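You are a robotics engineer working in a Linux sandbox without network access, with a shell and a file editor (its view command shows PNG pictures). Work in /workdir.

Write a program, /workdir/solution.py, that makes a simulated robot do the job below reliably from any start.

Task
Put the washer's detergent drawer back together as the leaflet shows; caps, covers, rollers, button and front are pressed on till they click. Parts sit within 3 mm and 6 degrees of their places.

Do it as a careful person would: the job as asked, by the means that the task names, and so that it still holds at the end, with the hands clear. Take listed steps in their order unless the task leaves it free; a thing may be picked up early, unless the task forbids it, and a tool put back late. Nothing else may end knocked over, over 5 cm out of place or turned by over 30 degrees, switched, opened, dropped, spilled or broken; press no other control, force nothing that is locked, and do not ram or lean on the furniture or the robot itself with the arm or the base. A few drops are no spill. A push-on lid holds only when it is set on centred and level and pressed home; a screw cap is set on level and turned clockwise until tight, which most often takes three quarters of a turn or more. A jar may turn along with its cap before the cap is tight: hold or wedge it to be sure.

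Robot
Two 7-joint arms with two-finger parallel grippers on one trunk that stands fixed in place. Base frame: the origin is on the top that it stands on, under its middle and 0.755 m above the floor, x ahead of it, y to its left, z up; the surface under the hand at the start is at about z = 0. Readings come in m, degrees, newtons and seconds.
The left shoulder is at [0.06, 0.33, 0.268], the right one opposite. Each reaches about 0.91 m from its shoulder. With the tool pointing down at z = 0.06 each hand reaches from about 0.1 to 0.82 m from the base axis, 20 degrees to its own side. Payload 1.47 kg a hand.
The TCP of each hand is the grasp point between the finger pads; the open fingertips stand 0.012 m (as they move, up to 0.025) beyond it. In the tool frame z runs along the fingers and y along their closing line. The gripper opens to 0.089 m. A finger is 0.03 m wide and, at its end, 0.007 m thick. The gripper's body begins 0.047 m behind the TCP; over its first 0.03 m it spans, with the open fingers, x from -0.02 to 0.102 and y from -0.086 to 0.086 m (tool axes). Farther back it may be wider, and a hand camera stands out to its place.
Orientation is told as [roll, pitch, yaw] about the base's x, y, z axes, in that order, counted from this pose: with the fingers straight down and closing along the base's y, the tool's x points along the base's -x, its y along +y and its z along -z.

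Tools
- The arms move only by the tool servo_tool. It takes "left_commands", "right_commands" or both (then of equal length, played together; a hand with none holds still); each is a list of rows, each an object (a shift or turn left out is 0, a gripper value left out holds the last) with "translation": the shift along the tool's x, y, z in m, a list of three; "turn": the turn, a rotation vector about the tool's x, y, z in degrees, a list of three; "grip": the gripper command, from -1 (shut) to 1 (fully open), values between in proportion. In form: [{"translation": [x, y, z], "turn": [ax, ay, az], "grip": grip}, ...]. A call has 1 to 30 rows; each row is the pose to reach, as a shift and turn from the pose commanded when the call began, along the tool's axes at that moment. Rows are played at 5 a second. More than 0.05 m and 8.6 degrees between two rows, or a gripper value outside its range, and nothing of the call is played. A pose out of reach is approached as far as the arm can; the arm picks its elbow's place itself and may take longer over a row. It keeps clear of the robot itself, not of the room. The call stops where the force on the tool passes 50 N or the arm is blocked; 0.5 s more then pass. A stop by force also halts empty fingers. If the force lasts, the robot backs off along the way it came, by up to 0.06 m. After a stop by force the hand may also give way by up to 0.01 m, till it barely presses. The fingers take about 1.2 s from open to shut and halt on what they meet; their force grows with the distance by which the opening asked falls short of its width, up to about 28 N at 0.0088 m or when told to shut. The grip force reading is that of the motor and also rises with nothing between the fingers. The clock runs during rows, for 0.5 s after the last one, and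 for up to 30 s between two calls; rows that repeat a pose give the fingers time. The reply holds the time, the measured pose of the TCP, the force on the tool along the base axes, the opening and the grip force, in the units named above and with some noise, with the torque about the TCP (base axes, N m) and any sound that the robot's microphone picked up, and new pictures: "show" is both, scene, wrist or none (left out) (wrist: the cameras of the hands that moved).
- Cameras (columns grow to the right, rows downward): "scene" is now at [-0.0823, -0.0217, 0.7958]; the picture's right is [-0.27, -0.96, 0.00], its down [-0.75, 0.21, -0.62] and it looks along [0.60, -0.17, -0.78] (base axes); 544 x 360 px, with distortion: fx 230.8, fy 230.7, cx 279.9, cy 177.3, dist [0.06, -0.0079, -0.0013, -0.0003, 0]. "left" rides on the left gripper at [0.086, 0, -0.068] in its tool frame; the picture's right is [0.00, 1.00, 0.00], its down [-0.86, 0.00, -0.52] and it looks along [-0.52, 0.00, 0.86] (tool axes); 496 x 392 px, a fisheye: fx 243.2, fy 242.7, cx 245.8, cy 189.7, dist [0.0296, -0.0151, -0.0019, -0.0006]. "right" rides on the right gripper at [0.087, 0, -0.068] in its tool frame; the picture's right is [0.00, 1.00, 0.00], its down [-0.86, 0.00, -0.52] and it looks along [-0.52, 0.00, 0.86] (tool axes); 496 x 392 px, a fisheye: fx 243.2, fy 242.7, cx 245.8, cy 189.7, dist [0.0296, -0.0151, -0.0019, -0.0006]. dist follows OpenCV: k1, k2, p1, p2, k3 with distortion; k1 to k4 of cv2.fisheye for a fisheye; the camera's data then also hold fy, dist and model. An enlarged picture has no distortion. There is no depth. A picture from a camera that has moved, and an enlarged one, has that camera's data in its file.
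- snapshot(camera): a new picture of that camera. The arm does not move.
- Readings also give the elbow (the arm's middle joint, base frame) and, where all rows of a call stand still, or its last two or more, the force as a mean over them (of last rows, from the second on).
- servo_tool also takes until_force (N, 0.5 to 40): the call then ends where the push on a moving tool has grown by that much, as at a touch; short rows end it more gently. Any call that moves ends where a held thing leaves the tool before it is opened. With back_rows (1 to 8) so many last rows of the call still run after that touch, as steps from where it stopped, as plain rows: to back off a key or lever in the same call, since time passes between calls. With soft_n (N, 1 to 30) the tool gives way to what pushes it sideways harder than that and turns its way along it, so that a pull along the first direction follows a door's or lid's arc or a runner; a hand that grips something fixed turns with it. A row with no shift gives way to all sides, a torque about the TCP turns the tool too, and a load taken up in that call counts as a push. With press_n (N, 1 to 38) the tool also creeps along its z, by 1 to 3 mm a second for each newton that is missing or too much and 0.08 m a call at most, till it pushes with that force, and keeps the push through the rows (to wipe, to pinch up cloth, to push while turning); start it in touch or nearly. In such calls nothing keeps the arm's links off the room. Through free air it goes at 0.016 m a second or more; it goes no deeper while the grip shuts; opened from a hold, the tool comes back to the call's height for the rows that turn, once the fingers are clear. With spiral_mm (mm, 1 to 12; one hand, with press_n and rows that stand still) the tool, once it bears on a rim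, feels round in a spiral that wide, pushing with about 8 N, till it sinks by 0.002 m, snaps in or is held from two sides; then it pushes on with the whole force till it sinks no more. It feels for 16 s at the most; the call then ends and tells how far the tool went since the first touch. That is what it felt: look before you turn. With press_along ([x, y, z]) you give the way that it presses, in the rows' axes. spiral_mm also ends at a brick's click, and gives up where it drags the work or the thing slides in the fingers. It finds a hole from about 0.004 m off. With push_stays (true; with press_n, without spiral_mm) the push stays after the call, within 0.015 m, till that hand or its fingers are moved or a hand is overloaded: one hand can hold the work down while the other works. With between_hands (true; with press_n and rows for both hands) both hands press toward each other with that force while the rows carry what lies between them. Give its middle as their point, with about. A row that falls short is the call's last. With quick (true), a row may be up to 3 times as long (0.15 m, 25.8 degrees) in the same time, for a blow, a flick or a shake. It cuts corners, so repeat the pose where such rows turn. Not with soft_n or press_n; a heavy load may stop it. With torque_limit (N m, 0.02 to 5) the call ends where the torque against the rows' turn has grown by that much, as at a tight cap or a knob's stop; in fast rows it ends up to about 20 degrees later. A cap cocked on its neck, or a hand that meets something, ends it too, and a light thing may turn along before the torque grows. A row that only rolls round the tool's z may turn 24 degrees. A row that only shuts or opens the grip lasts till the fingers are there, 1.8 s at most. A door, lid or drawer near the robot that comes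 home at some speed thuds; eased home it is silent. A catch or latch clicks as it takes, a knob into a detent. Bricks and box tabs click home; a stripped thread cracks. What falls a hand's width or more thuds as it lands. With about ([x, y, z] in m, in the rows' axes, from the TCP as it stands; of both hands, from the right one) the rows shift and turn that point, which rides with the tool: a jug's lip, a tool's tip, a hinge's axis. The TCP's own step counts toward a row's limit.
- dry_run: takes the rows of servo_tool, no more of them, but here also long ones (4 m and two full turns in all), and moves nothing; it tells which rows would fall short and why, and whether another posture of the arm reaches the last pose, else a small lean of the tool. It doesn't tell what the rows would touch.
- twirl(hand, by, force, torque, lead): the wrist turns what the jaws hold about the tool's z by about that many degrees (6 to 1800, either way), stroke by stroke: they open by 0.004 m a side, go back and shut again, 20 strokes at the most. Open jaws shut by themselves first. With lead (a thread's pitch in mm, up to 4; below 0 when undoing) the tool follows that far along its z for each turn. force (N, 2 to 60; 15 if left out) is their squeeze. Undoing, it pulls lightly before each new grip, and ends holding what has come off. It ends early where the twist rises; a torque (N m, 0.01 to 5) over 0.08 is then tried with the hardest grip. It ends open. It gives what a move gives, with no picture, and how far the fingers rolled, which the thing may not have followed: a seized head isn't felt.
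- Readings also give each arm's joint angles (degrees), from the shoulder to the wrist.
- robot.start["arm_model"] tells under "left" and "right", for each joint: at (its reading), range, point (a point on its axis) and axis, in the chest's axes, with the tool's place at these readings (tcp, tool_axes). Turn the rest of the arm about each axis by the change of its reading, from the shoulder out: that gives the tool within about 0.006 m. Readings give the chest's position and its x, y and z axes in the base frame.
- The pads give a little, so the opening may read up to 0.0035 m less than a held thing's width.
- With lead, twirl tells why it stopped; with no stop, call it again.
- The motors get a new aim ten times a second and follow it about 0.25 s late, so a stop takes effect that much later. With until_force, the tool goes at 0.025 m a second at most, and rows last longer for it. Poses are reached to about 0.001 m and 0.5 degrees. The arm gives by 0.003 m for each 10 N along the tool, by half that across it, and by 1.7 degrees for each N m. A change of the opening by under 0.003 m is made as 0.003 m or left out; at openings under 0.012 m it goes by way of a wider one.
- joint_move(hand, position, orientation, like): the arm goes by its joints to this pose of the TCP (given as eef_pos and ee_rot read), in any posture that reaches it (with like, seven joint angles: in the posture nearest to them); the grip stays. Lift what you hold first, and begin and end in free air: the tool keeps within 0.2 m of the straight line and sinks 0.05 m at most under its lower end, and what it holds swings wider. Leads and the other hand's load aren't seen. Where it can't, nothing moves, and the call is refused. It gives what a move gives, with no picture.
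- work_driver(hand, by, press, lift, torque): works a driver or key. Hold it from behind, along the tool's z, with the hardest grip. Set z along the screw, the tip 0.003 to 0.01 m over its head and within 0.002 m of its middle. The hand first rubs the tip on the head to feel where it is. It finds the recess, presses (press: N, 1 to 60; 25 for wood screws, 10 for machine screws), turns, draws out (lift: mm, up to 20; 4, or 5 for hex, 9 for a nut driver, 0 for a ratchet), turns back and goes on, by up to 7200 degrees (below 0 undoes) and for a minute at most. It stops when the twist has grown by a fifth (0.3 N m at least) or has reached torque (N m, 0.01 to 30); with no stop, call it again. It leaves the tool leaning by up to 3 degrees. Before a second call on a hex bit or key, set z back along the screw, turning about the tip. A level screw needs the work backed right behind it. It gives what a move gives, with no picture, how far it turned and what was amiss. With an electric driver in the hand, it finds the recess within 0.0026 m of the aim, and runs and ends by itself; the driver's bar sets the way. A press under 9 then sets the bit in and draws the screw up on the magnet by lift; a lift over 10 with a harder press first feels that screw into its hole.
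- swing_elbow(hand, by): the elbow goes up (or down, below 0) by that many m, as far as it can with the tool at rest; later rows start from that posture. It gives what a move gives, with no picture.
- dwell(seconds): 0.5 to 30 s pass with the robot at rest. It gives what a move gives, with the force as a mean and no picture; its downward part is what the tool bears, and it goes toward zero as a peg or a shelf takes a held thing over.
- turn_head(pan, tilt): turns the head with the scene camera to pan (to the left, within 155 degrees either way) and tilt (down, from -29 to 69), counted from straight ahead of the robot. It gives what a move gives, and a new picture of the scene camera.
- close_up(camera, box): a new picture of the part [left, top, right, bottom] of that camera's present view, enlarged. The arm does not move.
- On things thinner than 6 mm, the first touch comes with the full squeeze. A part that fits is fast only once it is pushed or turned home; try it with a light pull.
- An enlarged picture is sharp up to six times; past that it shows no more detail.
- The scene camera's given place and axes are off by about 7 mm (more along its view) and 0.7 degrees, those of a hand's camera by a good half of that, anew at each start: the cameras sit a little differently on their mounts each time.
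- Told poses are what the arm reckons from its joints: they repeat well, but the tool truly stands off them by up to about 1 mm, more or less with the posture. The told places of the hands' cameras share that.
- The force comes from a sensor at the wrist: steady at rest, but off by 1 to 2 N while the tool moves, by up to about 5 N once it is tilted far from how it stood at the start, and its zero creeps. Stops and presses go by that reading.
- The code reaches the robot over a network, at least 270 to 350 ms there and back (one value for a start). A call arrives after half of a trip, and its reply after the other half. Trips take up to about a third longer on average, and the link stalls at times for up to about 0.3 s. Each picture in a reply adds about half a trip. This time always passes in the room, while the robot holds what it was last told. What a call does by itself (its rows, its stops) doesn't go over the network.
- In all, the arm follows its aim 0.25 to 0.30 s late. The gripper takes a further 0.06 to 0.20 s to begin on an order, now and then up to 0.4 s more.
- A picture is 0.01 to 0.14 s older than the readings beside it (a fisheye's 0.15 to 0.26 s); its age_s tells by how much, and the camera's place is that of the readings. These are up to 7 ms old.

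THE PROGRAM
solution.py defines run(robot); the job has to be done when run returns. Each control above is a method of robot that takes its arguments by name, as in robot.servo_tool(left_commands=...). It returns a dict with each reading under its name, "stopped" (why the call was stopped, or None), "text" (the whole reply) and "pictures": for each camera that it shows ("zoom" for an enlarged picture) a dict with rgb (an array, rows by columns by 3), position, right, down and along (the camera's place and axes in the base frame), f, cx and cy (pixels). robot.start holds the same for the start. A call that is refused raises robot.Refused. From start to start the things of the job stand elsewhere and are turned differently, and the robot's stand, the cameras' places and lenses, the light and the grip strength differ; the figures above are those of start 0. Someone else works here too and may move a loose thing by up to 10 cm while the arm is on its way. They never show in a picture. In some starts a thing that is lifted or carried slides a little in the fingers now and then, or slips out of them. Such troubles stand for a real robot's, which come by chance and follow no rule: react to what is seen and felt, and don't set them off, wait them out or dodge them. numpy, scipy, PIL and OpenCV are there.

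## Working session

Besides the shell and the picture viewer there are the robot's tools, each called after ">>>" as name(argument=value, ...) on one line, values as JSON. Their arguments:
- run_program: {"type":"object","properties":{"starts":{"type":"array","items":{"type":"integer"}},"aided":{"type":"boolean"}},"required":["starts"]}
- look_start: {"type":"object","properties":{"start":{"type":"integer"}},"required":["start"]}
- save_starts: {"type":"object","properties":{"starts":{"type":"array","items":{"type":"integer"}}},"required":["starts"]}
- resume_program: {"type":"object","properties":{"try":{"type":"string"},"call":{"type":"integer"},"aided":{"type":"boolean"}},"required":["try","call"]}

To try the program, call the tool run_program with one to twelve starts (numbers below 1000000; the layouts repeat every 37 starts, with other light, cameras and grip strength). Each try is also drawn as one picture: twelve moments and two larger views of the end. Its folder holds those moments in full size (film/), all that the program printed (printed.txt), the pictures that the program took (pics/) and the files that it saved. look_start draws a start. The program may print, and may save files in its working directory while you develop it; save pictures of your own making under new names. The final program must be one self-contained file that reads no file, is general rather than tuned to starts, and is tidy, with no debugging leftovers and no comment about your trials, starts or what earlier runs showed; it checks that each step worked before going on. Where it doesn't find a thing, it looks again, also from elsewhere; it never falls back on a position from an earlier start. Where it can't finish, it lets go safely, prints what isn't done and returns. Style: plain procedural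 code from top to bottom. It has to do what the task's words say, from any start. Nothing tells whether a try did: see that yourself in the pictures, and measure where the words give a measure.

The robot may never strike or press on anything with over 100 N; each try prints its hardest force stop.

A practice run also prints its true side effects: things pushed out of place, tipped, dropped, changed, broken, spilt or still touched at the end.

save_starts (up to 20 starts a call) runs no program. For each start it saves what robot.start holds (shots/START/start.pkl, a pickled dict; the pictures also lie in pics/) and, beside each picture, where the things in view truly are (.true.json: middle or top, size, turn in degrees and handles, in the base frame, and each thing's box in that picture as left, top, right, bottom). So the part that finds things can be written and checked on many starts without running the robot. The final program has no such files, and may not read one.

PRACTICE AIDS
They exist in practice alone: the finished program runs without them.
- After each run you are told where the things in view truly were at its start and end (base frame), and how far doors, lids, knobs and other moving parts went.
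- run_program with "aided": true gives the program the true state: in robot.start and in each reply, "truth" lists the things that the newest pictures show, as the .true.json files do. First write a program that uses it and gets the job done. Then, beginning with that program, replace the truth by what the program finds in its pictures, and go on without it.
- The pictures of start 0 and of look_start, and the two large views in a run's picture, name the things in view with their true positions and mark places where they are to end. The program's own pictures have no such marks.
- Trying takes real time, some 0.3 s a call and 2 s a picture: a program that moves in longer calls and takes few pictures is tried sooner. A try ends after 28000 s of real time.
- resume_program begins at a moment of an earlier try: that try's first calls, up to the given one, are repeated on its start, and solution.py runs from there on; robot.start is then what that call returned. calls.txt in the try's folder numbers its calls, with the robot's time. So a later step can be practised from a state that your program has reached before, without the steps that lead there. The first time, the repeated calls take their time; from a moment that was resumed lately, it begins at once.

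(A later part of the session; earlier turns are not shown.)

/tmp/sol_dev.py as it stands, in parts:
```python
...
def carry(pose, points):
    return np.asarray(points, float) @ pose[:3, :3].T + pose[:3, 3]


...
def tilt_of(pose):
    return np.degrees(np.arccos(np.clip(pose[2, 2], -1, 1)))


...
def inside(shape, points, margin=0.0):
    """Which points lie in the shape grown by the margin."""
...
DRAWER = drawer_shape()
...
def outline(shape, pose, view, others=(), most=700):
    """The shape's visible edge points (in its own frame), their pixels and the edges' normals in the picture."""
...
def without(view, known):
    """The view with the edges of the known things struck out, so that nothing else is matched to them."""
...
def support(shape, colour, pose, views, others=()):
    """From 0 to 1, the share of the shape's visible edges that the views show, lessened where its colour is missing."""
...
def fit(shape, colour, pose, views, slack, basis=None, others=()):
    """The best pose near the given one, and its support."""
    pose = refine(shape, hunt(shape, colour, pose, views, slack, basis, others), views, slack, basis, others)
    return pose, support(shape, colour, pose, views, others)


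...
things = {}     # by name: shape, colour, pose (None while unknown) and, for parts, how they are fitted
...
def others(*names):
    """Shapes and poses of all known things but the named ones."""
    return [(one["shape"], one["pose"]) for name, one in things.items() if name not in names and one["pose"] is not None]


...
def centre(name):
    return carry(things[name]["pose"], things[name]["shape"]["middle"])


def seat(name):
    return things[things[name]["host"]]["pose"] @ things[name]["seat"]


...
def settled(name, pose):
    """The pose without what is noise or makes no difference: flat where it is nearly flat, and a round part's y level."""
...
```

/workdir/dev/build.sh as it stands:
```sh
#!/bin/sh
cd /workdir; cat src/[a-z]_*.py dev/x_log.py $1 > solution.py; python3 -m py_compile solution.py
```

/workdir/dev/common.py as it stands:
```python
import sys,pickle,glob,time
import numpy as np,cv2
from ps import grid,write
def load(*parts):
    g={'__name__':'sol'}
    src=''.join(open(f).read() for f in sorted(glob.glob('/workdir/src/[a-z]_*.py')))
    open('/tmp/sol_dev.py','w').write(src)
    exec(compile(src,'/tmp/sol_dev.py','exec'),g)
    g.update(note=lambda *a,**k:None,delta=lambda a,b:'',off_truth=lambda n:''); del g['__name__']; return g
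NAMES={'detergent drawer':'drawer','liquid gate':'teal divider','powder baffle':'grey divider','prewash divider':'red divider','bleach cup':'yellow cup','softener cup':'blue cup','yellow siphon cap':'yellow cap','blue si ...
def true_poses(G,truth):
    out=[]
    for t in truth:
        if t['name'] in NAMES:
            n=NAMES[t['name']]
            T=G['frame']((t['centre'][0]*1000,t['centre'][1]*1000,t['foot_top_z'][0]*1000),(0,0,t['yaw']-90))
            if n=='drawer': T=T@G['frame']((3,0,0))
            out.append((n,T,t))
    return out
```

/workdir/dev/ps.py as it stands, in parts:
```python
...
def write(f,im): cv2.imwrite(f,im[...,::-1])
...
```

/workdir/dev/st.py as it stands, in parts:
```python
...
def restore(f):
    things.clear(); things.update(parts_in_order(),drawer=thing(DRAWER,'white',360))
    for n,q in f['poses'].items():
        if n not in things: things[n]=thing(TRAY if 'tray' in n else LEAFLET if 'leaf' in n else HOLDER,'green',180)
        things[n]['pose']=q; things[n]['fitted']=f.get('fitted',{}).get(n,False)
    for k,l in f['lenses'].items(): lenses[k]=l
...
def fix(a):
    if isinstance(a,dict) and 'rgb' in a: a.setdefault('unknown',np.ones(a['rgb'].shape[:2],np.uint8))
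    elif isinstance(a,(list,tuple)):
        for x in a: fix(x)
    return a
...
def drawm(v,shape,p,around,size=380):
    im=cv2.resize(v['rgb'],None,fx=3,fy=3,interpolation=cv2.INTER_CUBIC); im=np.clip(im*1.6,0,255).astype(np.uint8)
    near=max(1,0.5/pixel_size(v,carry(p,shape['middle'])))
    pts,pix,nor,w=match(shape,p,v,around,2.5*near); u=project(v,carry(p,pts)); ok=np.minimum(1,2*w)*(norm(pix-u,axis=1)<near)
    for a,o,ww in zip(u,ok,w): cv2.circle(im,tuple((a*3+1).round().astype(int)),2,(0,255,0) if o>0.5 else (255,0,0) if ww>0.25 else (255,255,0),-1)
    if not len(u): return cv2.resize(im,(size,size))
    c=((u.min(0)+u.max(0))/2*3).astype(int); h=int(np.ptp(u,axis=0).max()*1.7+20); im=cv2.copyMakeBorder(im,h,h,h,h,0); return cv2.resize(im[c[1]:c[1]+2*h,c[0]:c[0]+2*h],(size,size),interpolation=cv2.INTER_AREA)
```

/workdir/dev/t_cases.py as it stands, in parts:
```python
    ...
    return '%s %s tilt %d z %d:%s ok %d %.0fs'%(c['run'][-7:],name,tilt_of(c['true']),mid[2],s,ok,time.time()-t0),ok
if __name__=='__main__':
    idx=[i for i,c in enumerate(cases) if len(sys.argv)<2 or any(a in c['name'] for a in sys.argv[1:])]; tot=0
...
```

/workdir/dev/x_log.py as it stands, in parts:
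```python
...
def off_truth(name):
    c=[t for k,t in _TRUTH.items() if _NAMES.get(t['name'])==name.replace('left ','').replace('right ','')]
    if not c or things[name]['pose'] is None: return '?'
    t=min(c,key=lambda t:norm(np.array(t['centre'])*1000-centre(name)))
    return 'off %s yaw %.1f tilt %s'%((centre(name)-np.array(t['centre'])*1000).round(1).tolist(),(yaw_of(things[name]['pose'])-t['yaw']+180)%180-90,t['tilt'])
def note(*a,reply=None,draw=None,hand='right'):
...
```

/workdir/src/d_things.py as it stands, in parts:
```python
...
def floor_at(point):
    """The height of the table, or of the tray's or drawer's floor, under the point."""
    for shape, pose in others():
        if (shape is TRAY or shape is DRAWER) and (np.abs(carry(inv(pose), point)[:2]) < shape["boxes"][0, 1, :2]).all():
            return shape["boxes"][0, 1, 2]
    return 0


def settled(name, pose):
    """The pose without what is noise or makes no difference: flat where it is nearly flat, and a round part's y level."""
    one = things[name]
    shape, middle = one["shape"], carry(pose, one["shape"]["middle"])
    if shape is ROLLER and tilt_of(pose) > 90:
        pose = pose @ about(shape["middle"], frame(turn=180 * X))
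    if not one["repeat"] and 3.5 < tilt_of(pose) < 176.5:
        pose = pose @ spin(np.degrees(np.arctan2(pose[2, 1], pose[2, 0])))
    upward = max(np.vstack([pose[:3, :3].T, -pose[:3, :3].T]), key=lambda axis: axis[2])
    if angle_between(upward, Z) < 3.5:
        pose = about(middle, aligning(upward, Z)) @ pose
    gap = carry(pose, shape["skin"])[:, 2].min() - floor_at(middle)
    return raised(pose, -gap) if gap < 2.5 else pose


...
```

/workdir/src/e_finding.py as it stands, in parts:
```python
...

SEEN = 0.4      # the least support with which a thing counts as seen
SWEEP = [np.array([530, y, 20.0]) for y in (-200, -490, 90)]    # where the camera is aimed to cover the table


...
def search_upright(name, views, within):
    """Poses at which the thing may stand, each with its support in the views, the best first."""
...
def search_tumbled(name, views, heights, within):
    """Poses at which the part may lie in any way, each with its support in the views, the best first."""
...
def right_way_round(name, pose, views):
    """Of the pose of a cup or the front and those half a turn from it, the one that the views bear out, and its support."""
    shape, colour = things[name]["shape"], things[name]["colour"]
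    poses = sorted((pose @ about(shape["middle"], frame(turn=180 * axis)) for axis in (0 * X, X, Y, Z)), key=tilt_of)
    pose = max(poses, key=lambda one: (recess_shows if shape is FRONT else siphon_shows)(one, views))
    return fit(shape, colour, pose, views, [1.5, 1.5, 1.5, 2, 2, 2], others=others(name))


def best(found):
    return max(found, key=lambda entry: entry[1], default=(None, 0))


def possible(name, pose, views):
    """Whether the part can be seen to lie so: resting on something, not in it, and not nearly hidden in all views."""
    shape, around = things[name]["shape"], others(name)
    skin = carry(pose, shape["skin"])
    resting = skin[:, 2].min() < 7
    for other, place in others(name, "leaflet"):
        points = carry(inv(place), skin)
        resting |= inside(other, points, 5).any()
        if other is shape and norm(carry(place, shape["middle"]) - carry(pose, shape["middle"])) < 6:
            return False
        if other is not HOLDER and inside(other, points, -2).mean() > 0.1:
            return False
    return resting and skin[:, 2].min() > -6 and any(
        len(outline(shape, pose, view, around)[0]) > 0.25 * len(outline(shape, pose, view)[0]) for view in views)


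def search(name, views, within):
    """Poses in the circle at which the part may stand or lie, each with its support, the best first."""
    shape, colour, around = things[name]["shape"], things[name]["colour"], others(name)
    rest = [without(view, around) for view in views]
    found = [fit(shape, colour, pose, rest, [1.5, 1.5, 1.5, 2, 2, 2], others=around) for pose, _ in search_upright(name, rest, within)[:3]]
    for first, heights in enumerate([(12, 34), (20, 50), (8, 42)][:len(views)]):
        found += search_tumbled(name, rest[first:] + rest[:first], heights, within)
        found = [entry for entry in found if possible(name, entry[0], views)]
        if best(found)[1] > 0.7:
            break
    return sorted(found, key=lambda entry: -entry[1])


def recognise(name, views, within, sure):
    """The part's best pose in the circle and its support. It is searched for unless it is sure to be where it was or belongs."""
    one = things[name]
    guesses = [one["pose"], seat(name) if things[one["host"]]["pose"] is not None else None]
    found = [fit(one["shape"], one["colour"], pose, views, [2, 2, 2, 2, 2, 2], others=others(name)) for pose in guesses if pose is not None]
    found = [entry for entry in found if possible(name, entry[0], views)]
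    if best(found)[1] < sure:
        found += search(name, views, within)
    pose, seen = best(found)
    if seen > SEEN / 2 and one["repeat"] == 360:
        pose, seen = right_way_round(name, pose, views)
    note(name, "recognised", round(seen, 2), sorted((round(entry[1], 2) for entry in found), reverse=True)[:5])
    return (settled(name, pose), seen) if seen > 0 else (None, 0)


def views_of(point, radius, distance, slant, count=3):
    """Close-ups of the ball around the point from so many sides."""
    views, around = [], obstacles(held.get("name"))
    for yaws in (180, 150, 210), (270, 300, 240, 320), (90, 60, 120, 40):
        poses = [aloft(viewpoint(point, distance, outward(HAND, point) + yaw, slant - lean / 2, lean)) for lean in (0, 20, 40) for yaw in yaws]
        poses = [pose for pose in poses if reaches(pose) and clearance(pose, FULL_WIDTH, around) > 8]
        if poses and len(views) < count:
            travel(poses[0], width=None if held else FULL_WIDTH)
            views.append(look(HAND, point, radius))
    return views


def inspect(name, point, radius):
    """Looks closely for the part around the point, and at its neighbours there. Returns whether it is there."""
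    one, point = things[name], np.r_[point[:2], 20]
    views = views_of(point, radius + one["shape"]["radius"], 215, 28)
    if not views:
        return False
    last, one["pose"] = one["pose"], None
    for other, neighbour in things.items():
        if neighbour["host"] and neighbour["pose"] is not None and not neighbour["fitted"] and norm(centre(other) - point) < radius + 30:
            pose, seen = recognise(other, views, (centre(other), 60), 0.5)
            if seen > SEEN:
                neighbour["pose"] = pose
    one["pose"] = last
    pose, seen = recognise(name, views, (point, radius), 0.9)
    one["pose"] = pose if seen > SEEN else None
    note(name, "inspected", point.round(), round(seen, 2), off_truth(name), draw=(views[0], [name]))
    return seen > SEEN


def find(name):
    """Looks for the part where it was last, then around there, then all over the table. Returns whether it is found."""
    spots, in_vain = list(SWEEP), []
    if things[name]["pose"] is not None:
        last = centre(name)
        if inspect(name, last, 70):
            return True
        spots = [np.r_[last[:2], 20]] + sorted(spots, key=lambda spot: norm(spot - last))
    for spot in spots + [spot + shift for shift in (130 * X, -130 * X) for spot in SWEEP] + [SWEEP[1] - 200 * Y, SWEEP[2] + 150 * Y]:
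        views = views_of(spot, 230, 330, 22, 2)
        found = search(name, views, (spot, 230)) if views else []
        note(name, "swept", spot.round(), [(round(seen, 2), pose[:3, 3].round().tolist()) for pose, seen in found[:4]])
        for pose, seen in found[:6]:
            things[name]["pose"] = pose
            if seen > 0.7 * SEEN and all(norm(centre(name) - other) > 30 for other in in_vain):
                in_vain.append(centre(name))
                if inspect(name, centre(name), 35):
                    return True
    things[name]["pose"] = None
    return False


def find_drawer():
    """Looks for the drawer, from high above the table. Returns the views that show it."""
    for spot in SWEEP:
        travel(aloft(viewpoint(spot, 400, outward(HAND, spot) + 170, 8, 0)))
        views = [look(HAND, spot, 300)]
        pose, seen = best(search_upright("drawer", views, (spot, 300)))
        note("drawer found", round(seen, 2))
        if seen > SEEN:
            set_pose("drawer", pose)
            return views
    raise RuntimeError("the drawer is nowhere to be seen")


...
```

>>> resume_program(try="030_start12", call=287, aided=true)

```text
start 12: the program ran to its end; ended at 1358 s after 160 calls; force stops 0; side effects: none; picture: runs/032_start12/film.png
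truly, at the start (base frame, m): detergent drawer middle [0.504, -0.15, 0.024], turned 95.0 degrees; liquid gate middle [0.521, -0.52, 0.035], turned 89.0 degrees; powder baffle middle [0.522, -0.44, 0.035], turned 89.0 degrees; prewash divider middle [0.523, -0.365, 0.035], turned 89.0 degrees; bleach cup middle [0.475, 0.06, 0.031], turned 90.0 degrees; softener cup middle [0.475, 0.133, 0.031], turned 90.0 degrees; yellow siphon cap middle [0.493, 0.207, 0.036], turned 90.0 degrees; yellow cup cover middle [0.578, 0.064, 0.018], turned 90.0 degrees; guide roller middle [0.587, -0.448, 0.012], turned 89.0 degrees; blue siphon cap middle [0.437, 0.207, 0.036], turned 90.0 degrees; blue cup cover middle [0.578, 0.137, 0.018], turned 90.0 degrees; guide roller middle [0.588, -0.384, 0.012], turned 89.0 degrees; release button middle [0.57, 0.215, 0.019], turned 90.0 degrees; drawer front panel middle [0.454, -0.444, 0.04], turned 89.0 degrees; detergent drawer leaflet middle [0.26, -0.15, 0.133], turned 90.0 degrees; green drying tray middle [0.51, 0.145, 0.006], turned 90.0 degrees
truly, at the end (base frame, m): detergent drawer middle [0.505, -0.15, 0.024], turned 95.0 degrees; liquid gate middle [0.521, -0.52, 0.035], turned 89.0 degrees; powder baffle middle [0.438, -0.155, 0.034], turned 95.0 degrees; prewash divider middle [0.457, -0.207, 0.034], turned 95.0 degrees; bleach cup middle [0.475, 0.06, 0.031], turned 90.0 degrees; softener cup middle [0.475, 0.133, 0.031], turned 90.0 degrees; yellow siphon cap middle [0.493, 0.207, 0.036], turned 90.0 degrees; yellow cup cover middle [0.578, 0.064, 0.018], turned 90.0 degrees; guide roller middle [0.587, -0.448, 0.012], turned 89.0 degrees; blue siphon cap middle [0.437, 0.207, 0.036], turned 90.0 degrees; blue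 cup cover middle [0.578, 0.137, 0.018], turned 90.0 degrees; guide roller middle [0.586, -0.388, 0.012], turned 90.0 degrees; release button middle [0.57, 0.215, 0.019], turned 90.0 degrees; drawer front panel middle [0.454, -0.444, 0.04], turned 89.0 degrees; detergent drawer leaflet middle [0.26, -0.15, 0.133], turned 90.0 degrees; green drying tray middle [0.522, -0.445, 0.009], turned 89.0 degrees
Stopped: end of test
Not fitted: teal divider, blue cup, yellow cup, blue cap, yellow cap, blue cover, yellow cover, button, left roller, right roller, front
```

```bash
cd /workdir; cut -c1-200 runs/032_start12/log.txt | sed -n '1,200p' | grep -v "^[0-9]* [0-9]* \(blue\|yellow\|left\|right\|front\|button\|teal\)"
```

```text
6 779 leaflet [0.56, 0.58, 0.55, 0.55, 0.43] (array([ 433., -124.,  137.]), array([  2., -28.,   0.])) <d1>
8 786 leaflet [0.94, 0.94, 0.94, 0.94, 0.94] (array([ 286., -151.,  136.]), array([-0., 60., -0.])) <d2>
10 789 drawer found 0.69
18 806 calibrated [-0.6 2.6 2.4 -0.0 -0.1 -0.0] off [0.0, -1.1, -0.5] yaw -0.3 tilt 0
20 811 head calibrated [1.1 -0.6 -10.3 0.7 -0.4 0.4]
24 817 tray 0 0.66 [ 520. -446.   -6.] 0
28 828 tray 1 0.89 [509. 145.  -4.] 0
28 828 grey divider 0.27 ?
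28 828 red divider 0.08 ?
28 828  <d3>
28 828  <d4>
28 828 
32 865 drawer 0.86 [-0.2 0.1 -0.2 0.1 -0.1 -0.0]
36 871 grey divider swept [ 530. -200.   20.] [(0.5, [578.0, -123.0, 31.0]), (0.5, [736.0, -153.0, 60.0]), (0.46, [747.0, -142.0, 27.0]), (0.43, [750.0, -136.0, 19.0])]
43 916 grey divider recognised 0.39 [0.39, 0.36, 0.34, 0.31, 0.31]
43 916 grey divider inspected [ 574. -128.   20.] 0.39 ? <d5>
50 966 grey divider recognised 0.31 [0.31, 0.31, 0.28, 0.28, 0.27]
50 966 grey divider inspected [ 745. -160.   20.] 0.31 ? <d6>
57 1014 grey divider recognised 0.32 [0.32, 0.25, 0.24, 0.22, 0.22]
57 1014 grey divider inspected [ 742. -219.   20.] 0.32 ? <d7>
61 1050 grey divider swept [ 530. -490.   20.] [(0.83, [532.0, -454.0, 24.0]), (0.25, [637.0, -428.0, 5.0]), (0.24, [637.0, -433.0, 6.0]), (0.23, [663.0, -452.0, 4.0])]
68 1095 grey divider recognised 0.81 [0.81, 0.81, 0.81, 0.81, 0.81]
68 1095 grey divider inspected [ 503. -454.   20.] 0.81 off [-0.2, -1.1, 0.1] yaw -0.4 tilt 106 <d8>
68 1095 grey divider plan False 2
71 1123 grey divider drag [15. 26.  0.] [0.4 -0.0 0.3 0.0 -0.1 0.2] [-0.8 -0.4  0.7]
72 1126 grey divider dragged [7.7 -28.5 0.2 0.0 -0.1 0.2] [-0.8 -0.2  0. ]
77 1134 drawer 0.86 [-0.1 -0.2 0.1 -0.0 -0.0 -0.0]
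84 1149 grey divider recognised 0.76 [0.76, 0.74, 0.74, 0.74, 0.74]
84 1149 grey divider inspected [ 518. -429.   20.] 0.76 off [-0.0, -1.6, 0.4] yaw -2.4 tilt 108 <d9>
84 1149 grey divider plan False 30
88 1177 grey divider seen 0.89 [-1.2 0.1 0.5 0.1 0.9 -0.1] off [-0.0, -1.6, 0.4] yaw -2.4 tilt 108 [ 515. -444.   40.   -1.   16.    0.  181.] 54.3 <d10>
91 1184 grey divider down False False [0.4 -0.3 -0.2 0.1 -0.0 0.1]
92 1186 grey divider gripped 54.4 [-0.7  0.   0.3]
95 1193 grey divider set down [-3.2 -0.4 -7.2 -0.1 0.0 0.2] [ 534. -422.   34.    0.   25.   -0.  180.] 99
101 1203 drawer 0.88 [-0.0 -0.0 -0.1 0.1 0.0 0.0]
108 1217 grey divider recognised 0.78 [0.78, 0.78, 0.77, 0.77, 0.77]
108 1217 grey divider inspected [ 522. -422.   20.] 0.78 off [-0.1, -1.9, 0.3] yaw -85.2 tilt 91 <d11>
108 1217 grey divider plan False 9
112 1237 grey divider seen 0.88 [0.2 0.6 0.7 0.1 -0.3 -0.2] off [-0.1, -1.9, 0.3] yaw -85.2 tilt 91 [ 500. -409.   39.  -21.  -14.    0.  179.] 25.6 <d12>
116 1245 grey divider down True True [-0.2 -0.9 1.3 0.2 -0.0 -0.2]
117 1248 grey divider gripped 26.0 [-1.  -0.4 -0.1]
120 1260 grey divider set down [-0.3 0.2 0.0 0.0 -0.0 -0.2] [ 558. -198.   63.   48.    4.   -0.   95.] 29
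126 1272 drawer 0.87 [-0.1 0.1 0.0 -0.1 -0.0 -0.0]
133 1286 grey divider recognised 0.64 [0.64, 0.62, 0.38, 0.35, 0.34]
133 1286 grey divider inspected [ 557. -186.   20.] 0.64 off [0.4, -1.3, 0.1] yaw 0.1 tilt 24 <d13>
133 1286 grey divider plan True 132
137 1323 grey divider seen 0.83 [-0.3 -0.3 0.1 0.3 0.1 -0.3] off [0.4, -1.3, 0.1] yaw 0.1 tilt 24 [ 555. -168.   69.  -24.   -2.    0.  185.] 3.0 <d14>
140 1330 grey divider down False False [0.1 -0.0 -0.4 -0.2 0.0 -0.1]
141 1332 grey divider gripped 2.7 [-1.  -0.3 -0.2]
144 1340 drawer 0.75 [0.1 -0.4 -0.0 -0.2 -0.0 0.0]
147 1342 drawer 0.69 [0.1 -0.2 -0.0 -0.0 -0.0 0.0]
148 1342 head 0.85 [0.0 0.0 0.0 -0.0 0.0 0.0]
148 1342 grey divider in hand [0.76, 0.78] [-0.9 -0.4 -0.0 0.2 -0.1 -0.1] <d15>
150 1348 grey divider enter [0. 0. 0.] [-0.3 0.1 -4.1 0.2 0.1 0.0] [-0.8  0.  -0.4]
151 1352 grey divider in 0 [0.3 0.3 -0.1 0.0 0.1 -0.0] [-1.2  0.   2.9]
155 1356 drawer 0.83 [0.4 0.0 0.3 0.1 0.0 -0.0]
156 1356 head 0.88 [0.0 0.0 0.0 0.0 -0.0 -0.0]
156 1356 grey divider after 0.69 [0.5 0.6 -0.4 0.5 -0.1 0.2] off [0.9, -1.9, -0.4] yaw -0.1 tilt 0 <d16>
```

```bash
cd /workdir/dev; mkdir -p recs; for r in /tmp/rp/0*; do [ -f $r/recs.pkl ] && cp $r/recs.pkl recs/$(basename $r).pkl; done; cp ../runs/032_start12/recs.pkl recs/032_start12.pkl; ls -la recs; cat > t_rec.py <<'E'
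from st import *
def cases(pat='*'):
    for p in sorted(glob.glob(f'recs/{pat}.pkl')):
        for f in pickle.load(open(p,'rb')):
            restore(f); fix(f['views']); f['run']=p[5:-4]
            c=[t for t in f['truth'].values() if NAMES.get(t['name'])==f['name'].replace('left ','').replace('right ','')]
            f['true']=min((np.array(t['centre'])*1000 for t in c),key=lambda c:norm(c-f['within'][0]),default=None)
            yield f
def err(f,pose):
    return -1 if pose is None or f['true'] is None else round(float(norm(carry(pose,things[f['name']]['shape']['middle'])-f['true'])),1)
if __name__=='__main__':
  for f in cases():
    print(f['run'],f['call'],f['name'],round(f['seen'],2),'err',err(f,f['pose']),'true at',None if f['true'] is None else (carry(inv(things['drawer']['pose']),f['true']).round(),round(norm((f['true']-f['within'][0])[:2]))))
E
python3 t_rec.py
```

```text
total 132904
drwxr-xr-x 2 agent agent     4096 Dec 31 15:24 .
drwxr-xr-x 4 agent agent     4096 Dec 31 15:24 ..
-rw-r--r-- 1 agent agent 37925338 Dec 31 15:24 027_start17.pkl
-rw-r--r-- 1 agent agent 31229362 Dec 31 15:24 027_start4.pkl
-rw-r--r-- 1 agent agent  8923860 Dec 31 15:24 030_start13.pkl
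-rw-r--r-- 1 agent agent 11153160 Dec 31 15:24 030_start19.pkl
-rw-r--r-- 1 agent agent  6693554 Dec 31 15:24 030_start25.pkl
-rw-r--r-- 1 agent agent 24532012 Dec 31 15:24 030_start4.pkl
-rw-r--r-- 1 agent agent 15612405 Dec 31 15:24 032_start12.pkl
027_start17 61 red divider 0.85 err 1.4 true at (array([-56., -53.,  34.]), 2)
027_start17 131 blue cup 0.83 err 1.1 true at (array([-49., 310.,  26.]), 44)
027_start17 155 blue cup 0.84 err 0.7 true at (array([-119., -144.,   50.]), 5)
027_start17 179 blue cup 0.9 err 0.9 true at (array([-124., -144.,   26.]), 1)
027_start17 227 yellow cup 0.9 err 0.9 true at (array([52., -1., 68.]), 53)
027_start17 336 blue cover 0.77 err 0.8 true at (array([ 52., 265.,  19.]), 2)
027_start17 425 button 0.25 err 8.5 true at (array([ 33., 180.,  20.]), 94)
027_start17 436 button 0.95 err 1.3 true at (array([ 33., 180.,  20.]), 1)
027_start17 460 button 0.92 err 1.1 true at (array([ 18., 222.,  20.]), 8)
027_start17 575 front 0.21 err 810.0 true at (array([ 216.,  198., -744.]), 224)
027_start17 590 front 0.19 err 815.5 true at (array([ 216.,  198., -744.]), 199)
027_start17 597 front 0.2 err 815.1 true at (array([ 216.,  198., -744.]), 162)
027_start17 603 front 0.31 err 787.7 true at (array([ 216.,  198., -744.]), 129)
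027_start17 609 front 0.3 err 791.9 true at (array([ 216.,  198., -744.]), 127)
027_start17 611 front 0.26 err 800.5 true at (array([ 216.,  198., -744.]), 175)
027_start17 613 front 0.14 err 817.4 true at (array([ 216.,  198., -744.]), 76)
027_start17 624 front 0.0 err 818.3 true at (array([ 216.,  198., -744.]), 474)
027_start17 630 front 0.21 err 920.7 true at (array([ 216.,  198., -744.]), 527)
027_start17 637 front 0.3 err 813.5 true at (array([ 216.,  198., -744.]), 416)
027_start4 51 red divider 0.78 err 1.5 true at (array([ -13., -143.,   21.]), 19)
027_start4 96 grey divider 0.71 err 1.5 true at (array([ -68., -108.,    3.]), 20)
027_start4 121 grey divider 0.72 err 1.3 true at (array([ -37., -136.,    3.]), 1)
027_start4 146 grey divider 0.73 err 1.0 true at (array([  14., -435.,   13.]), 32)
027_start4 192 teal divider 0.8 err 0.6 true at (array([ -19., -347.,   33.]), 61)
027_start4 210 teal divider 0.76 err 0.5 true at (array([ -20., -348.,   33.]), 1)
027_start4 279 yellow cup 0.87 err 1.0 true at (array([-17., 232.,  26.]), 43)
027_start4 303 yellow cup 0.83 err 1.3 true at (array([-21., 226.,  55.]), 5)
027_start4 327 yellow cup 0.88 err 1.3 true at (array([-18., 199.,  30.]), 13)
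027_start4 373 blue cap 0.69 err 1.8 true at (array([-10., 303.,  14.]), 53)
027_start4 391 blue cap 0.88 err 1.8 true at (array([-10., 303.,  14.]), 2)
027_start4 409 blue cap 0.87 err 1.8 true at (array([-10., 302.,  14.]), 2)
027_start4 424 blue cap 0.88 err 1.7 true at (array([-10., 302.,  14.]), 2)
027_start4 439 blue cap 0.86 err 1.8 true at (array([-10., 303.,  14.]), 2)
030_start13 50 red divider 0.75 err 1.4 true at (array([ -15., -121.,    7.]), 79)
030_start13 95 grey divider 0.76 err 1.1 true at (array([ -35., -277.,   20.]), 9)
030_start13 120 grey divider 0.61 err 1.2 true at (array([ 48., -53.,  25.]), 14)
030_start13 165 teal divider 0.63 err 0.4 true at (array([ -58., -353.,   35.]), 1)
030_start19 51 red divider 0.07 err 219.5 true at (array([ -55., -240.,   35.]), 187)
030_start19 62 red divider 0.81 err 0.8 true at (array([ -55., -240.,   35.]), 2)
030_start19 107 grey divider 0.61 err 1.8 true at (array([-101.,  -10.,   43.]), 33)
030_start19 131 grey divider 0.73 err 1.2 true at (array([46., 37., 32.]), 2)
030_start19 176 teal divider 0.7 err 0.9 true at (array([ -28., -401.,   36.]), 2)
030_start25 73 grey divider 0.71 err 1.0 true at (array([  31., -303.,   19.]), 46)
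030_start25 98 grey divider 0.62 err 1.7 true at (array([ 35., -53.,  25.]), 18)
030_start25 144 teal divider 0.62 err 1.6 true at (array([  31., -283.,   18.]), 51)
030_start4 50 red divider 0.61 err 1.4 true at (array([  -4., -253.,   35.]), 1)
030_start4 95 grey divider 0.41 err 156.6 true at (array([ -95., -152.,    3.]), 110)
030_start4 109 grey divider 0.37 err 184.0 true at (array([ -95., -152.,    3.]), 154)
030_start4 120 grey divider 0.81 err 1.8 true at (array([ -95., -152.,    3.]), 1)
030_start4 145 grey divider 0.39 err 61.0 true at (array([ 48., -54.,  25.]), 13)
030_start4 157 grey divider 0.18 err 196.7 true at (array([ 48., -54.,  25.]), 205)
030_start4 168 grey divider 0.3 err 203.7 true at (array([ 48., -54.,  25.]), 218)
030_start4 175 grey divider 0.58 err 60.0 true at (array([ 48., -54.,  25.]), 67)
030_start4 186 grey divider 0.6 err 1.9 true at (array([ 48., -54.,  25.]), 58)
030_start4 231 teal divider 0.67 err 1.0 true at (array([  -4., -398.,   15.]), 25)
030_start4 257 teal divider 0.62 err 1.7 true at (array([ 46., -54.,  25.]), 12)
032_start12 43 grey divider 0.39 err 330.5 true at (array([ -29., -301.,   16.]), 332)
032_start12 50 grey divider 0.31 err 360.9 true at (array([ -29., -301.,   16.]), 380)
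032_start12 57 grey divider 0.32 err 345.6 true at (array([ -29., -301.,   16.]), 335)
032_start12 68 grey divider 0.81 err 1.1 true at (array([ -29., -301.,   16.]), 1)
032_start12 84 grey divider 0.76 err 1.6 true at (array([ -24., -291.,   16.]), 18)
032_start12 108 grey divider 0.78 err 2.0 true at (array([ -10., -267.,   17.]), 4)
032_start12 133 grey divider 0.64 err 1.3 true at (array([ 47., -36.,  32.]), 3)
```

```bash
cd /workdir; python3 - <<'E'
p='src/e_finding.py'; s=open(p).read()
s=s.replace('''SEEN = 0.4      # the least support with which a thing counts as seen
''','''SEEN = 0.4      # the least support with which a thing counts as seen
SURE = 0.55     # the support with which a lost part needn't be looked for any further
''')
old=s[s.index('def search(name, views, within):'):s.index('def views_of(')]
new='''def search(name, views, within, enough=0.7):
    """Poses in the circle at which the part may stand or lie, each with its support, the best first."""
    one, around = things[name], others(name)
    rest = [without(view, around) for view in views]
    guesses = [(one["pose"], rest), (seat(name) if things[one["host"]]["pose"] is not None else None, views)]
    found = [fit(one["shape"], one["colour"], pose, some, [2] * 6, others=around) for pose, some in guesses if pose is not None]
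    found = [entry for entry in found if possible(name, entry[0], views)]
    if best(found)[1] < enough:
        found += [fit(one["shape"], one["colour"], pose, rest, [1.5, 1.5, 1.5, 2, 2, 2], others=around)
                  for pose, _ in search_upright(name, rest, within)[:3]]
        for first, heights in enumerate([(12, 34), (20, 50), (8, 42)][:len(views)]):
            found += search_tumbled(name, rest[first:] + rest[:first], heights, within)
            found = [entry for entry in found if possible(name, entry[0], views)]
            if best(found)[1] > 0.7:
                break
    return sorted(found, key=lambda entry: -entry[1])


def recognise(name, views, within, sure):
    """The part's best pose in the circle and its support. It is searched for unless it is sure to be where it was or belongs."""
    found = search(name, views, within, sure)
    pose, seen = best(found)
    if seen > SEEN / 2 and things[name]["repeat"] == 360:
        pose, seen = right_way_round(name, pose, views)
    note(name, "recognised", round(seen, 2), sorted((round(entry[1], 2) for entry in found), reverse=True)[:5])
    return (settled(name, pose), seen) if seen > 0 else (None, 0)


'''
# keep search and recognise apart: the sweep needs the search alone
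new='''def search(name, views, within):
    """Poses in the circle at which the part may stand or lie, each with its support, the best first."""
    shape, colour, around = things[name]["shape"], things[name]["colour"], others(name)
    rest = [without(view, around) for view in views]
    found = [fit(shape, colour, pose, rest, [1.5, 1.5, 1.5, 2, 2, 2], others=around) for pose, _ in search_upright(name, rest, within)[:3]]
    for first, heights in enumerate([(12, 34), (20, 50), (8, 42)][:len(views)]):
        found += search_tumbled(name, rest[first:] + rest[:first], heights, within)
        found = [entry for entry in found if possible(name, entry[0], views)]
        if best(found)[1] > 0.7:
            break
    return sorted(found, key=lambda entry: -entry[1])


def recognise(name, views, within, sure):
    """The part's best pose in the circle and its support. It is searched for unless it is sure to be where it was or belongs."""
    one, around = things[name], others(name)
    guesses = [(one["pose"], [without(view, around) for view in views]), (seat(name) if things[one["host"]]["pose"] is not None else None, views)]
    found = [fit(one["shape"], one["colour"], pose, some, [2] * 6, others=around) for pose, some in guesses if pose is not None]
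    found = [entry for entry in found if possible(name, entry[0], views)]
    if best(found)[1] < sure:
        found += search(name, views, within)
    pose, seen = best(found)
    if seen > SEEN / 2 and one["repeat"] == 360:
        pose, seen = right_way_round(name, pose, views)
    note(name, "recognised", round(seen, 2), sorted((round(entry[1], 2) for entry in found), reverse=True)[:5])
    return (settled(name, pose), seen) if seen > 0 else (None, 0)


'''
s=s.replace(old,new)
old=s[s.index('def inspect('):s.index('def find_drawer(')]
new='''def inspect(name, point, radius):
    """Looks closely for the part around the point, and at its neighbours there. Returns its best pose and the support for that."""
    one, point = things[name], np.r_[point[:2], 20]
    views = views_of(point, radius + one["shape"]["radius"], 215, 28)
    if not views:
        return None, 0
    last, one["pose"] = one["pose"], None
    for other, neighbour in things.items():
        if neighbour["host"] and neighbour["pose"] is not None and not neighbour["fitted"] and norm(centre(other) - point) < radius + 30:
            pose, seen = recognise(other, views, (centre(other), 60), 0.5)
            if seen > SEEN:
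                neighbour["pose"] = pose
    one["pose"] = last
    one["pose"], seen = recognise(name, views, (point, radius), 0.9)
    note(name, "inspected", point.round(), round(seen, 2), off_truth(name), draw=(views[0], [name]))
    return one["pose"], seen


def find(name):
    """Looks for the part where it was last, then around there, then all over the table. Returns whether it is found."""
    one, near, found, tried = things[name], list(SWEEP), [], []
    far = [spot + shift for shift in (130 * X, -130 * X) for spot in SWEEP] + [SWEEP[1] - 200 * Y, SWEEP[2] + 150 * Y]
    if one["pose"] is not None:
        last = centre(name)
        near = [np.r_[last[:2], 20]] + sorted(near, key=lambda spot: norm(spot - last))
        found.append(inspect(name, last, 70))
    for spot, enough in [(spot, SURE) for spot in near] + [(spot, SEEN) for spot in far]:
        views = views_of(spot, 230, 330, 22, 2) if best(found)[1] < enough else []
        for one["pose"], seen in search(name, views, (spot, 230))[:6] if views else []:
            note(name, "swept", spot.round(), round(seen, 2), centre(name).round())
            if best(found)[1] < enough and seen > 0.7 * SEEN and all(norm(centre(name) - other) > 30 for other in tried):
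                tried.append(centre(name))
                found.append(inspect(name, centre(name), 35))
    pose, seen = best(found)
    one["pose"] = pose if seen > SEEN else None
    return seen > SEEN


'''
new=new.replace('''        for one["pose"], seen in search(name, views, (spot, 230))[:6] if views else []:
''','''        for pose, seen in search(name, views, (spot, 230))[:6] if views else []:
            one["pose"] = pose
''')
s=s.replace(old,new); open(p,'w').write(s)
E
cd dev; cat > t_rec2.py <<'E'
from t_rec import *
for f in cases(sys.argv[1]):
    if len(sys.argv)>2 and sys.argv[2] not in f['name']: continue
    t0=time.time(); pose,seen=recognise(f['name'],f['views'],f['within'],f['sure'])
    print(f['run'],f['call'],f['name'],'was',round(f['seen'],2),err(f,f['pose']),'now',round(seen,2),err(f,pose),round(time.time()-t0),flush=True)
E
(python3 t_rec2.py 030_start4 grey > /tmp/a.out &  python3 t_rec2.py '032*' grey > /tmp/b.out; wait); cat /tmp/a.out /tmp/b.out
```

```text
030_start4 95 grey divider was 0.41 156.6 now 0.41 156.6 29
030_start4 109 grey divider was 0.37 184.0 now 0.37 184.0 28
030_start4 120 grey divider was 0.81 1.8 now 0.81 1.8 10
030_start4 145 grey divider was 0.39 61.0 now 0.39 61.0 29
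030_start4 157 grey divider was 0.18 196.7 now 0.18 196.7 21
030_start4 168 grey divider was 0.3 203.7 now 0.3 203.7 27
030_start4 175 grey divider was 0.58 60.0 now 0.58 60.0 27
030_start4 186 grey divider was 0.6 1.9 now 0.6 1.9 32
032_start12 43 grey divider was 0.39 330.5 now 0.39 330.5 23
032_start12 50 grey divider was 0.31 360.9 now 0.31 360.9 24
032_start12 57 grey divider was 0.32 345.6 now 0.32 345.6 24
032_start12 68 grey divider was 0.81 1.1 now 0.81 1.1 10
032_start12 84 grey divider was 0.76 1.6 now 0.76 1.6 11
032_start12 108 grey divider was 0.78 2.0 now 0.78 2.0 11
032_start12 133 grey divider was 0.64 1.3 now 0.62 1.5 29
```

```bash
cd /workdir/dev; cat > t_rec3.py <<'E'
from t_rec import *
ims=[]
for f in cases(sys.argv[1]):
    if f['call'] in map(int,sys.argv[2:]):
        n=f['name']; sh=things[n]['shape']; ar=others(n)
        rest=[without(v,ar) for v in f['views']]
        print(f['call'],carry(inv(things['drawer']['pose']),carry(f['pose'],sh['middle'])).round(),round(tilt_of(f['pose'])),[(round(support(sh,'grey',f['pose'],[v],ar),2),round(support(sh,'grey',f['pose'],[r],ar),2),len(outline(sh,f['pose'],v,ar)[0]),len(outline(sh,f['pose'],v)[0])) for v,r in zip(f['views'],rest)])
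        ims.append(np.hstack([drawm(v,sh,f['pose'],ar,330) for v in f['views']]+[np.zeros((330,330,3),np.uint8)]*(3-len(f['views']))))
cv2.imwrite('a.png',np.vstack(ims)[...,::-1])
E
python3 t_rec3.py 030_start4 175 186 95
```

```text
95 [-69.  -1.  34.] 0 [(0.2, 0.14, 248, 356), (0.26, 0.04, 186, 234), (0.51, 0.04, 195, 298)]
175 [66.  1. 10.] 98 [(0.28, 0.26, 186, 326), (0.02, 0.02, 145, 310), (0.09, 0.09, 254, 362)]
186 [ 50. -53.  26.] 49 [(0.52, 0.38, 269, 356), (0.96, 0.9, 196, 318), (0.61, 0.58, 317, 357)]
```

View /workdir/dev/a.png

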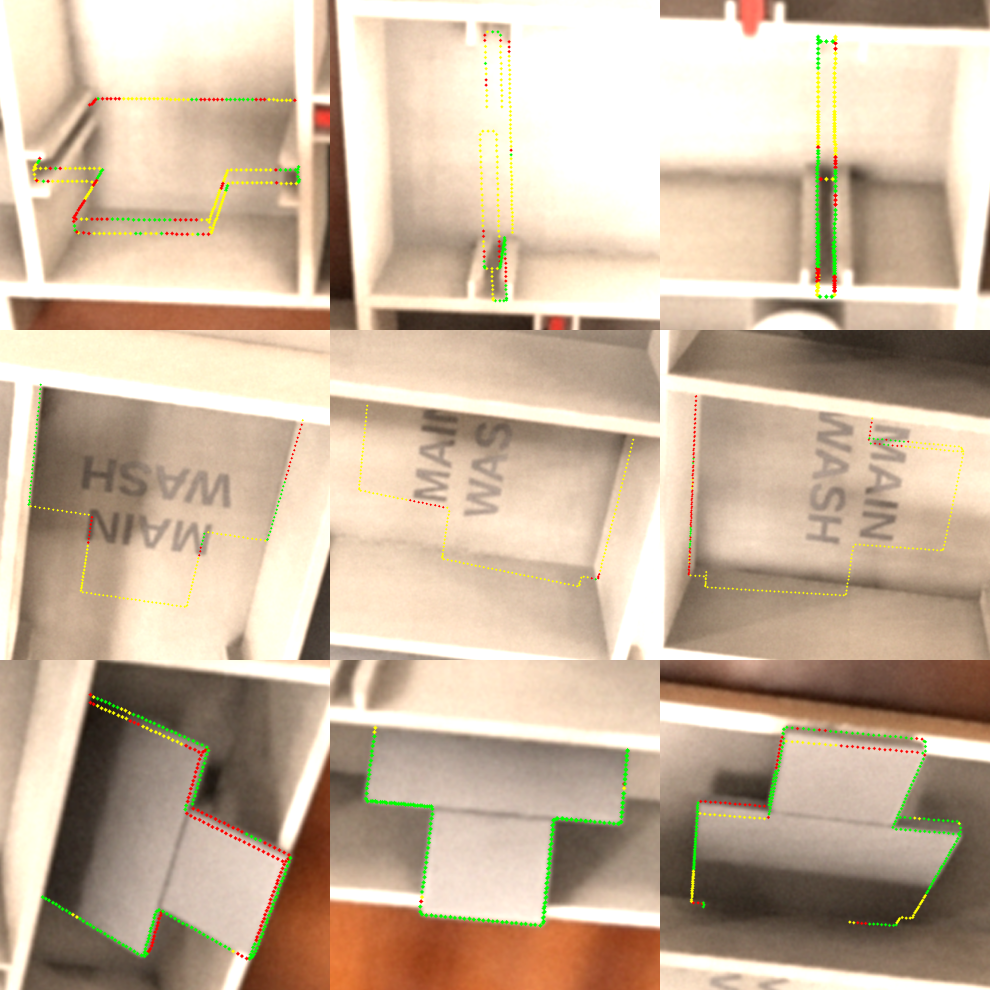

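```bash
cd /workdir/dev; cat > t_rec4.py <<'E'
from t_rec import *
for f in cases(sys.argv[1]):
    if f['call'] in map(int,sys.argv[2:]):
        n=f['name']; sh=things[n]['shape']; ar=others(n); views=f['views']
        rest=[without(v,ar) for v in views]
        found=[fit(sh,'grey',things[n]['pose'],rest,[2]*6,others=ar)]+search(n,views,f['within'])[:3]
        for pose,seen in found:
            sk=carry(pose,sh['skin'])
            print(round(seen,2),carry(inv(things['drawer']['pose']),carry(pose,sh['middle'])).round(),round(tilt_of(pose)),sk[:,2].min().round(1),inside(DRAWER,carry(inv(things['drawer']['pose']),sk),-2).mean().round(2),inside(DRAWER,carry(inv(things['drawer']['pose']),sk),-1).mean().round(2),[(round(support(sh,'grey',pose,[r],ar),2),len(outline(sh,pose,r,ar)[0]),len(outline(sh,pose,r)[0])) for r in rest])
E
python3 t_rec4.py 030_start4 175 145
```

```text
0.25 [ 50. -63.  40.] 27 12.2 0.0 0.0 [(0.12, 351, 351), (0.31, 302, 302), (0.43, 171, 171)]
0.39 [ 89. -11.  37.] 134 7.1 0.0 0.0 [(0.21, 270, 352), (0.61, 346, 358), (0.22, 160, 174)]
0.36 [ 89. -22.  38.] 80 7.1 0.0 0.01 [(0.22, 269, 361), (0.41, 334, 349), (0.43, 318, 347)]
0.33 [ 45. -45.  23.] 117 -1.1 0.0 0.02 [(0.3, 294, 308), (0.12, 260, 358), (0.51, 345, 370)]
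0.12 [56. 13. 31.] 3 -0.0 0.0 0.05 [(0.24, 297, 348), (0.05, 244, 327), (0.07, 304, 356)]
0.58 [66.  1.  3.] 98 -3.0 0.0 0.21 [(0.34, 97, 327), (0.63, 103, 310), (0.7, 164, 362)]
0.44 [ 90. -19.  37.] 18 2.0 0.0 0.01 [(0.18, 204, 303), (0.31, 246, 275), (0.7, 336, 350)]
0.38 [62. 25. 34.] 2 4.1 0.0 0.0 [(0.57, 309, 350), (0.45, 196, 322), (0.15, 304, 304)]
```

```bash
cd /workdir; python3 - <<'E'
p='src/d_things.py'; s=open(p).read()
s=s.replace('''def settled(name, pose):''','''def floor_gap(shape, pose):
    """How far the shape's lowest point is over the floor."""
    low = min(carry(pose, shape["skin"]), key=lambda point: point[2])
    return low[2] - min(floor_at(low), floor_at(carry(pose, shape["middle"])))


def settled(name, pose):''')
s=s.replace('''    gap = carry(pose, shape["skin"])[:, 2].min() - floor_at(middle)
''','''    gap = floor_gap(shape, pose)
''')
open(p,'w').write(s)
p='src/e_finding.py'; s=open(p).read()
s=s.replace('''    return resting and skin[:, 2].min() > -6 and any(''','''    return resting and floor_gap(shape, pose) > -4.5 and any(''')
open(p,'w').write(s)
E
cd dev; (python3 t_rec2.py '030*' > /tmp/a.out &  python3 t_rec2.py '027*4' > /tmp/b.out; python3 t_rec2.py '027*17' u >> /tmp/b.out; wait) 2>&1 | tail; cat /tmp/a.out /tmp/b.out
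```

```text
Still running in the background as job /tmp/bash_jobs.1000/2cd7e4cbb78e (pid 9683).
```

```bash
cat /tmp/bash_jobs.1000/2cd7e4cbb78e/stdout | awk '{print}' | cut -c1-90
```

```text
030_start13 50 red divider was 0.75 1.4 now 0.75 1.4 19
030_start13 95 grey divider was 0.76 1.1 now 0.76 1.1 14
030_start13 120 grey divider was 0.61 1.2 now 0.61 1.2 31
030_start13 165 teal divider was 0.63 0.4 now 0.63 0.4 25
030_start19 51 red divider was 0.07 219.5 now 0.07 219.5 24
030_start19 62 red divider was 0.81 0.8 now 0.79 0.8 10
030_start19 107 grey divider was 0.61 1.8 now 0.61 1.8 34
030_start19 131 grey divider was 0.73 1.2 now 0.65 1.3 33
030_start19 176 teal divider was 0.7 0.9 now 0.7 0.9 25
030_start25 73 grey divider was 0.71 1.0 now 0.71 1.0 11
030_start25 98 grey divider was 0.62 1.7 now 0.62 1.7 33
030_start25 144 teal divider was 0.62 1.6 now 0.62 1.6 32
030_start4 50 red divider was 0.61 1.4 now 0.61 1.4 27
030_start4 95 grey divider was 0.41 156.6 now 0.41 156.6 34
030_start4 109 grey divider was 0.37 184.0 now 0.37 157.0 35
030_start4 120 grey divider was 0.81 1.8 now 0.81 1.8 11
030_start4 145 grey divider was 0.39 61.0 now 0.39 61.0 29
030_start4 157 grey divider was 0.18 196.7 now 0.18 196.7 22
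030_start4 168 grey divider was 0.3 203.7 now 0.3 203.7 27
030_start4 175 grey divider was 0.58 60.0 now 0.44 56.4 29
030_start4 186 grey divider was 0.6 1.9 now 0.6 1.9 35
030_start4 231 teal divider was 0.67 1.0 now 0.67 1.0 33
030_start4 257 teal divider was 0.62 1.7 now 0.62 1.7 26
027_start4 51 red divider was 0.78 1.5 now 0.78 1.5 17
027_start4 96 grey divider was 0.71 1.5 now 0.71 1.5 14
027_start4 121 grey divider was 0.72 1.3 now 0.72 1.3 14
027_start4 146 grey divider was 0.73 1.0 now 0.73 1.0 14
027_start4 192 teal divider was 0.8 0.6 now 0.8 0.6 10
027_start4 210 teal divider was 0.76 0.5 now 0.7 0.4 26
027_start4 279 yellow cup was 0.87 1.0 now 0.87 1.0 18
027_start4 303 yellow cup was 0.83 1.3 now 0.83 1.3 20
027_start4 327 yellow cup was 0.88 1.3 now 0.88 1.3 19
027_start4 373 blue cap was 0.69 1.8 now 0.69 1.8 20
027_start4 391 blue cap was 0.88 1.8 now 0.88 1.8 7
027_start4 409 blue cap was 0.87 1.8 now 0.87 1.8 7
027_start4 424 blue cap was 0.88 1.7 now 0.88 1.7 7
027_start4 439 blue cap was 0.86 1.8 now 0.86 1.8 8
027_start17 131 blue cup was 0.83 1.1 now 0.83 1.1 18
027_start17 155 blue cup was 0.84 0.7 now 0.84 0.7 17
027_start17 179 blue cup was 0.9 0.9 now 0.9 0.9 19
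027_start17 227 yellow cup was 0.9 0.9 now 0.9 0.9 16
027_start17 336 blue cover was 0.77 0.8 now 0.77 0.8 12
027_start17 425 button was 0.25 8.5 now 0.07 79.2 19
027_start17 436 button was 0.95 1.3 now 0.95 1.3 1
027_start17 460 button was 0.92 1.1 now 0.92 1.1 8
```

```bash
cd /workdir; ls runs/029_start115 runs/032_start12 | head -60; cat runs/029_start115/printed.txt; sh dev/build.sh; tail -2 solution.py | cut -c1-80; du -sh runs; df -h . | tail -1
```

```text
runs/029_start115:
calls.txt
film
film.png
pics
printed.txt
solution.py

runs/032_start12:
calls.pkl
calls.txt
d001.png
d002.png
d003.png
d004.png
d005.png
d006.png
d007.png
d008.png
d009.png
d010.png
d011.png
d012.png
d013.png
d014.png
d015.png
d016.png
film
film.png
log.txt
pics
printed.txt
recs.pkl
solution.py
The drawer is back together.
        _RECS.append(dict(state,pose=pose,seen=seen,truth=dict(_TRUTH))); _pickl
    return pose,seen
6.8G	runs
/dev/vda        252G  9.5G   72G  12% /
```

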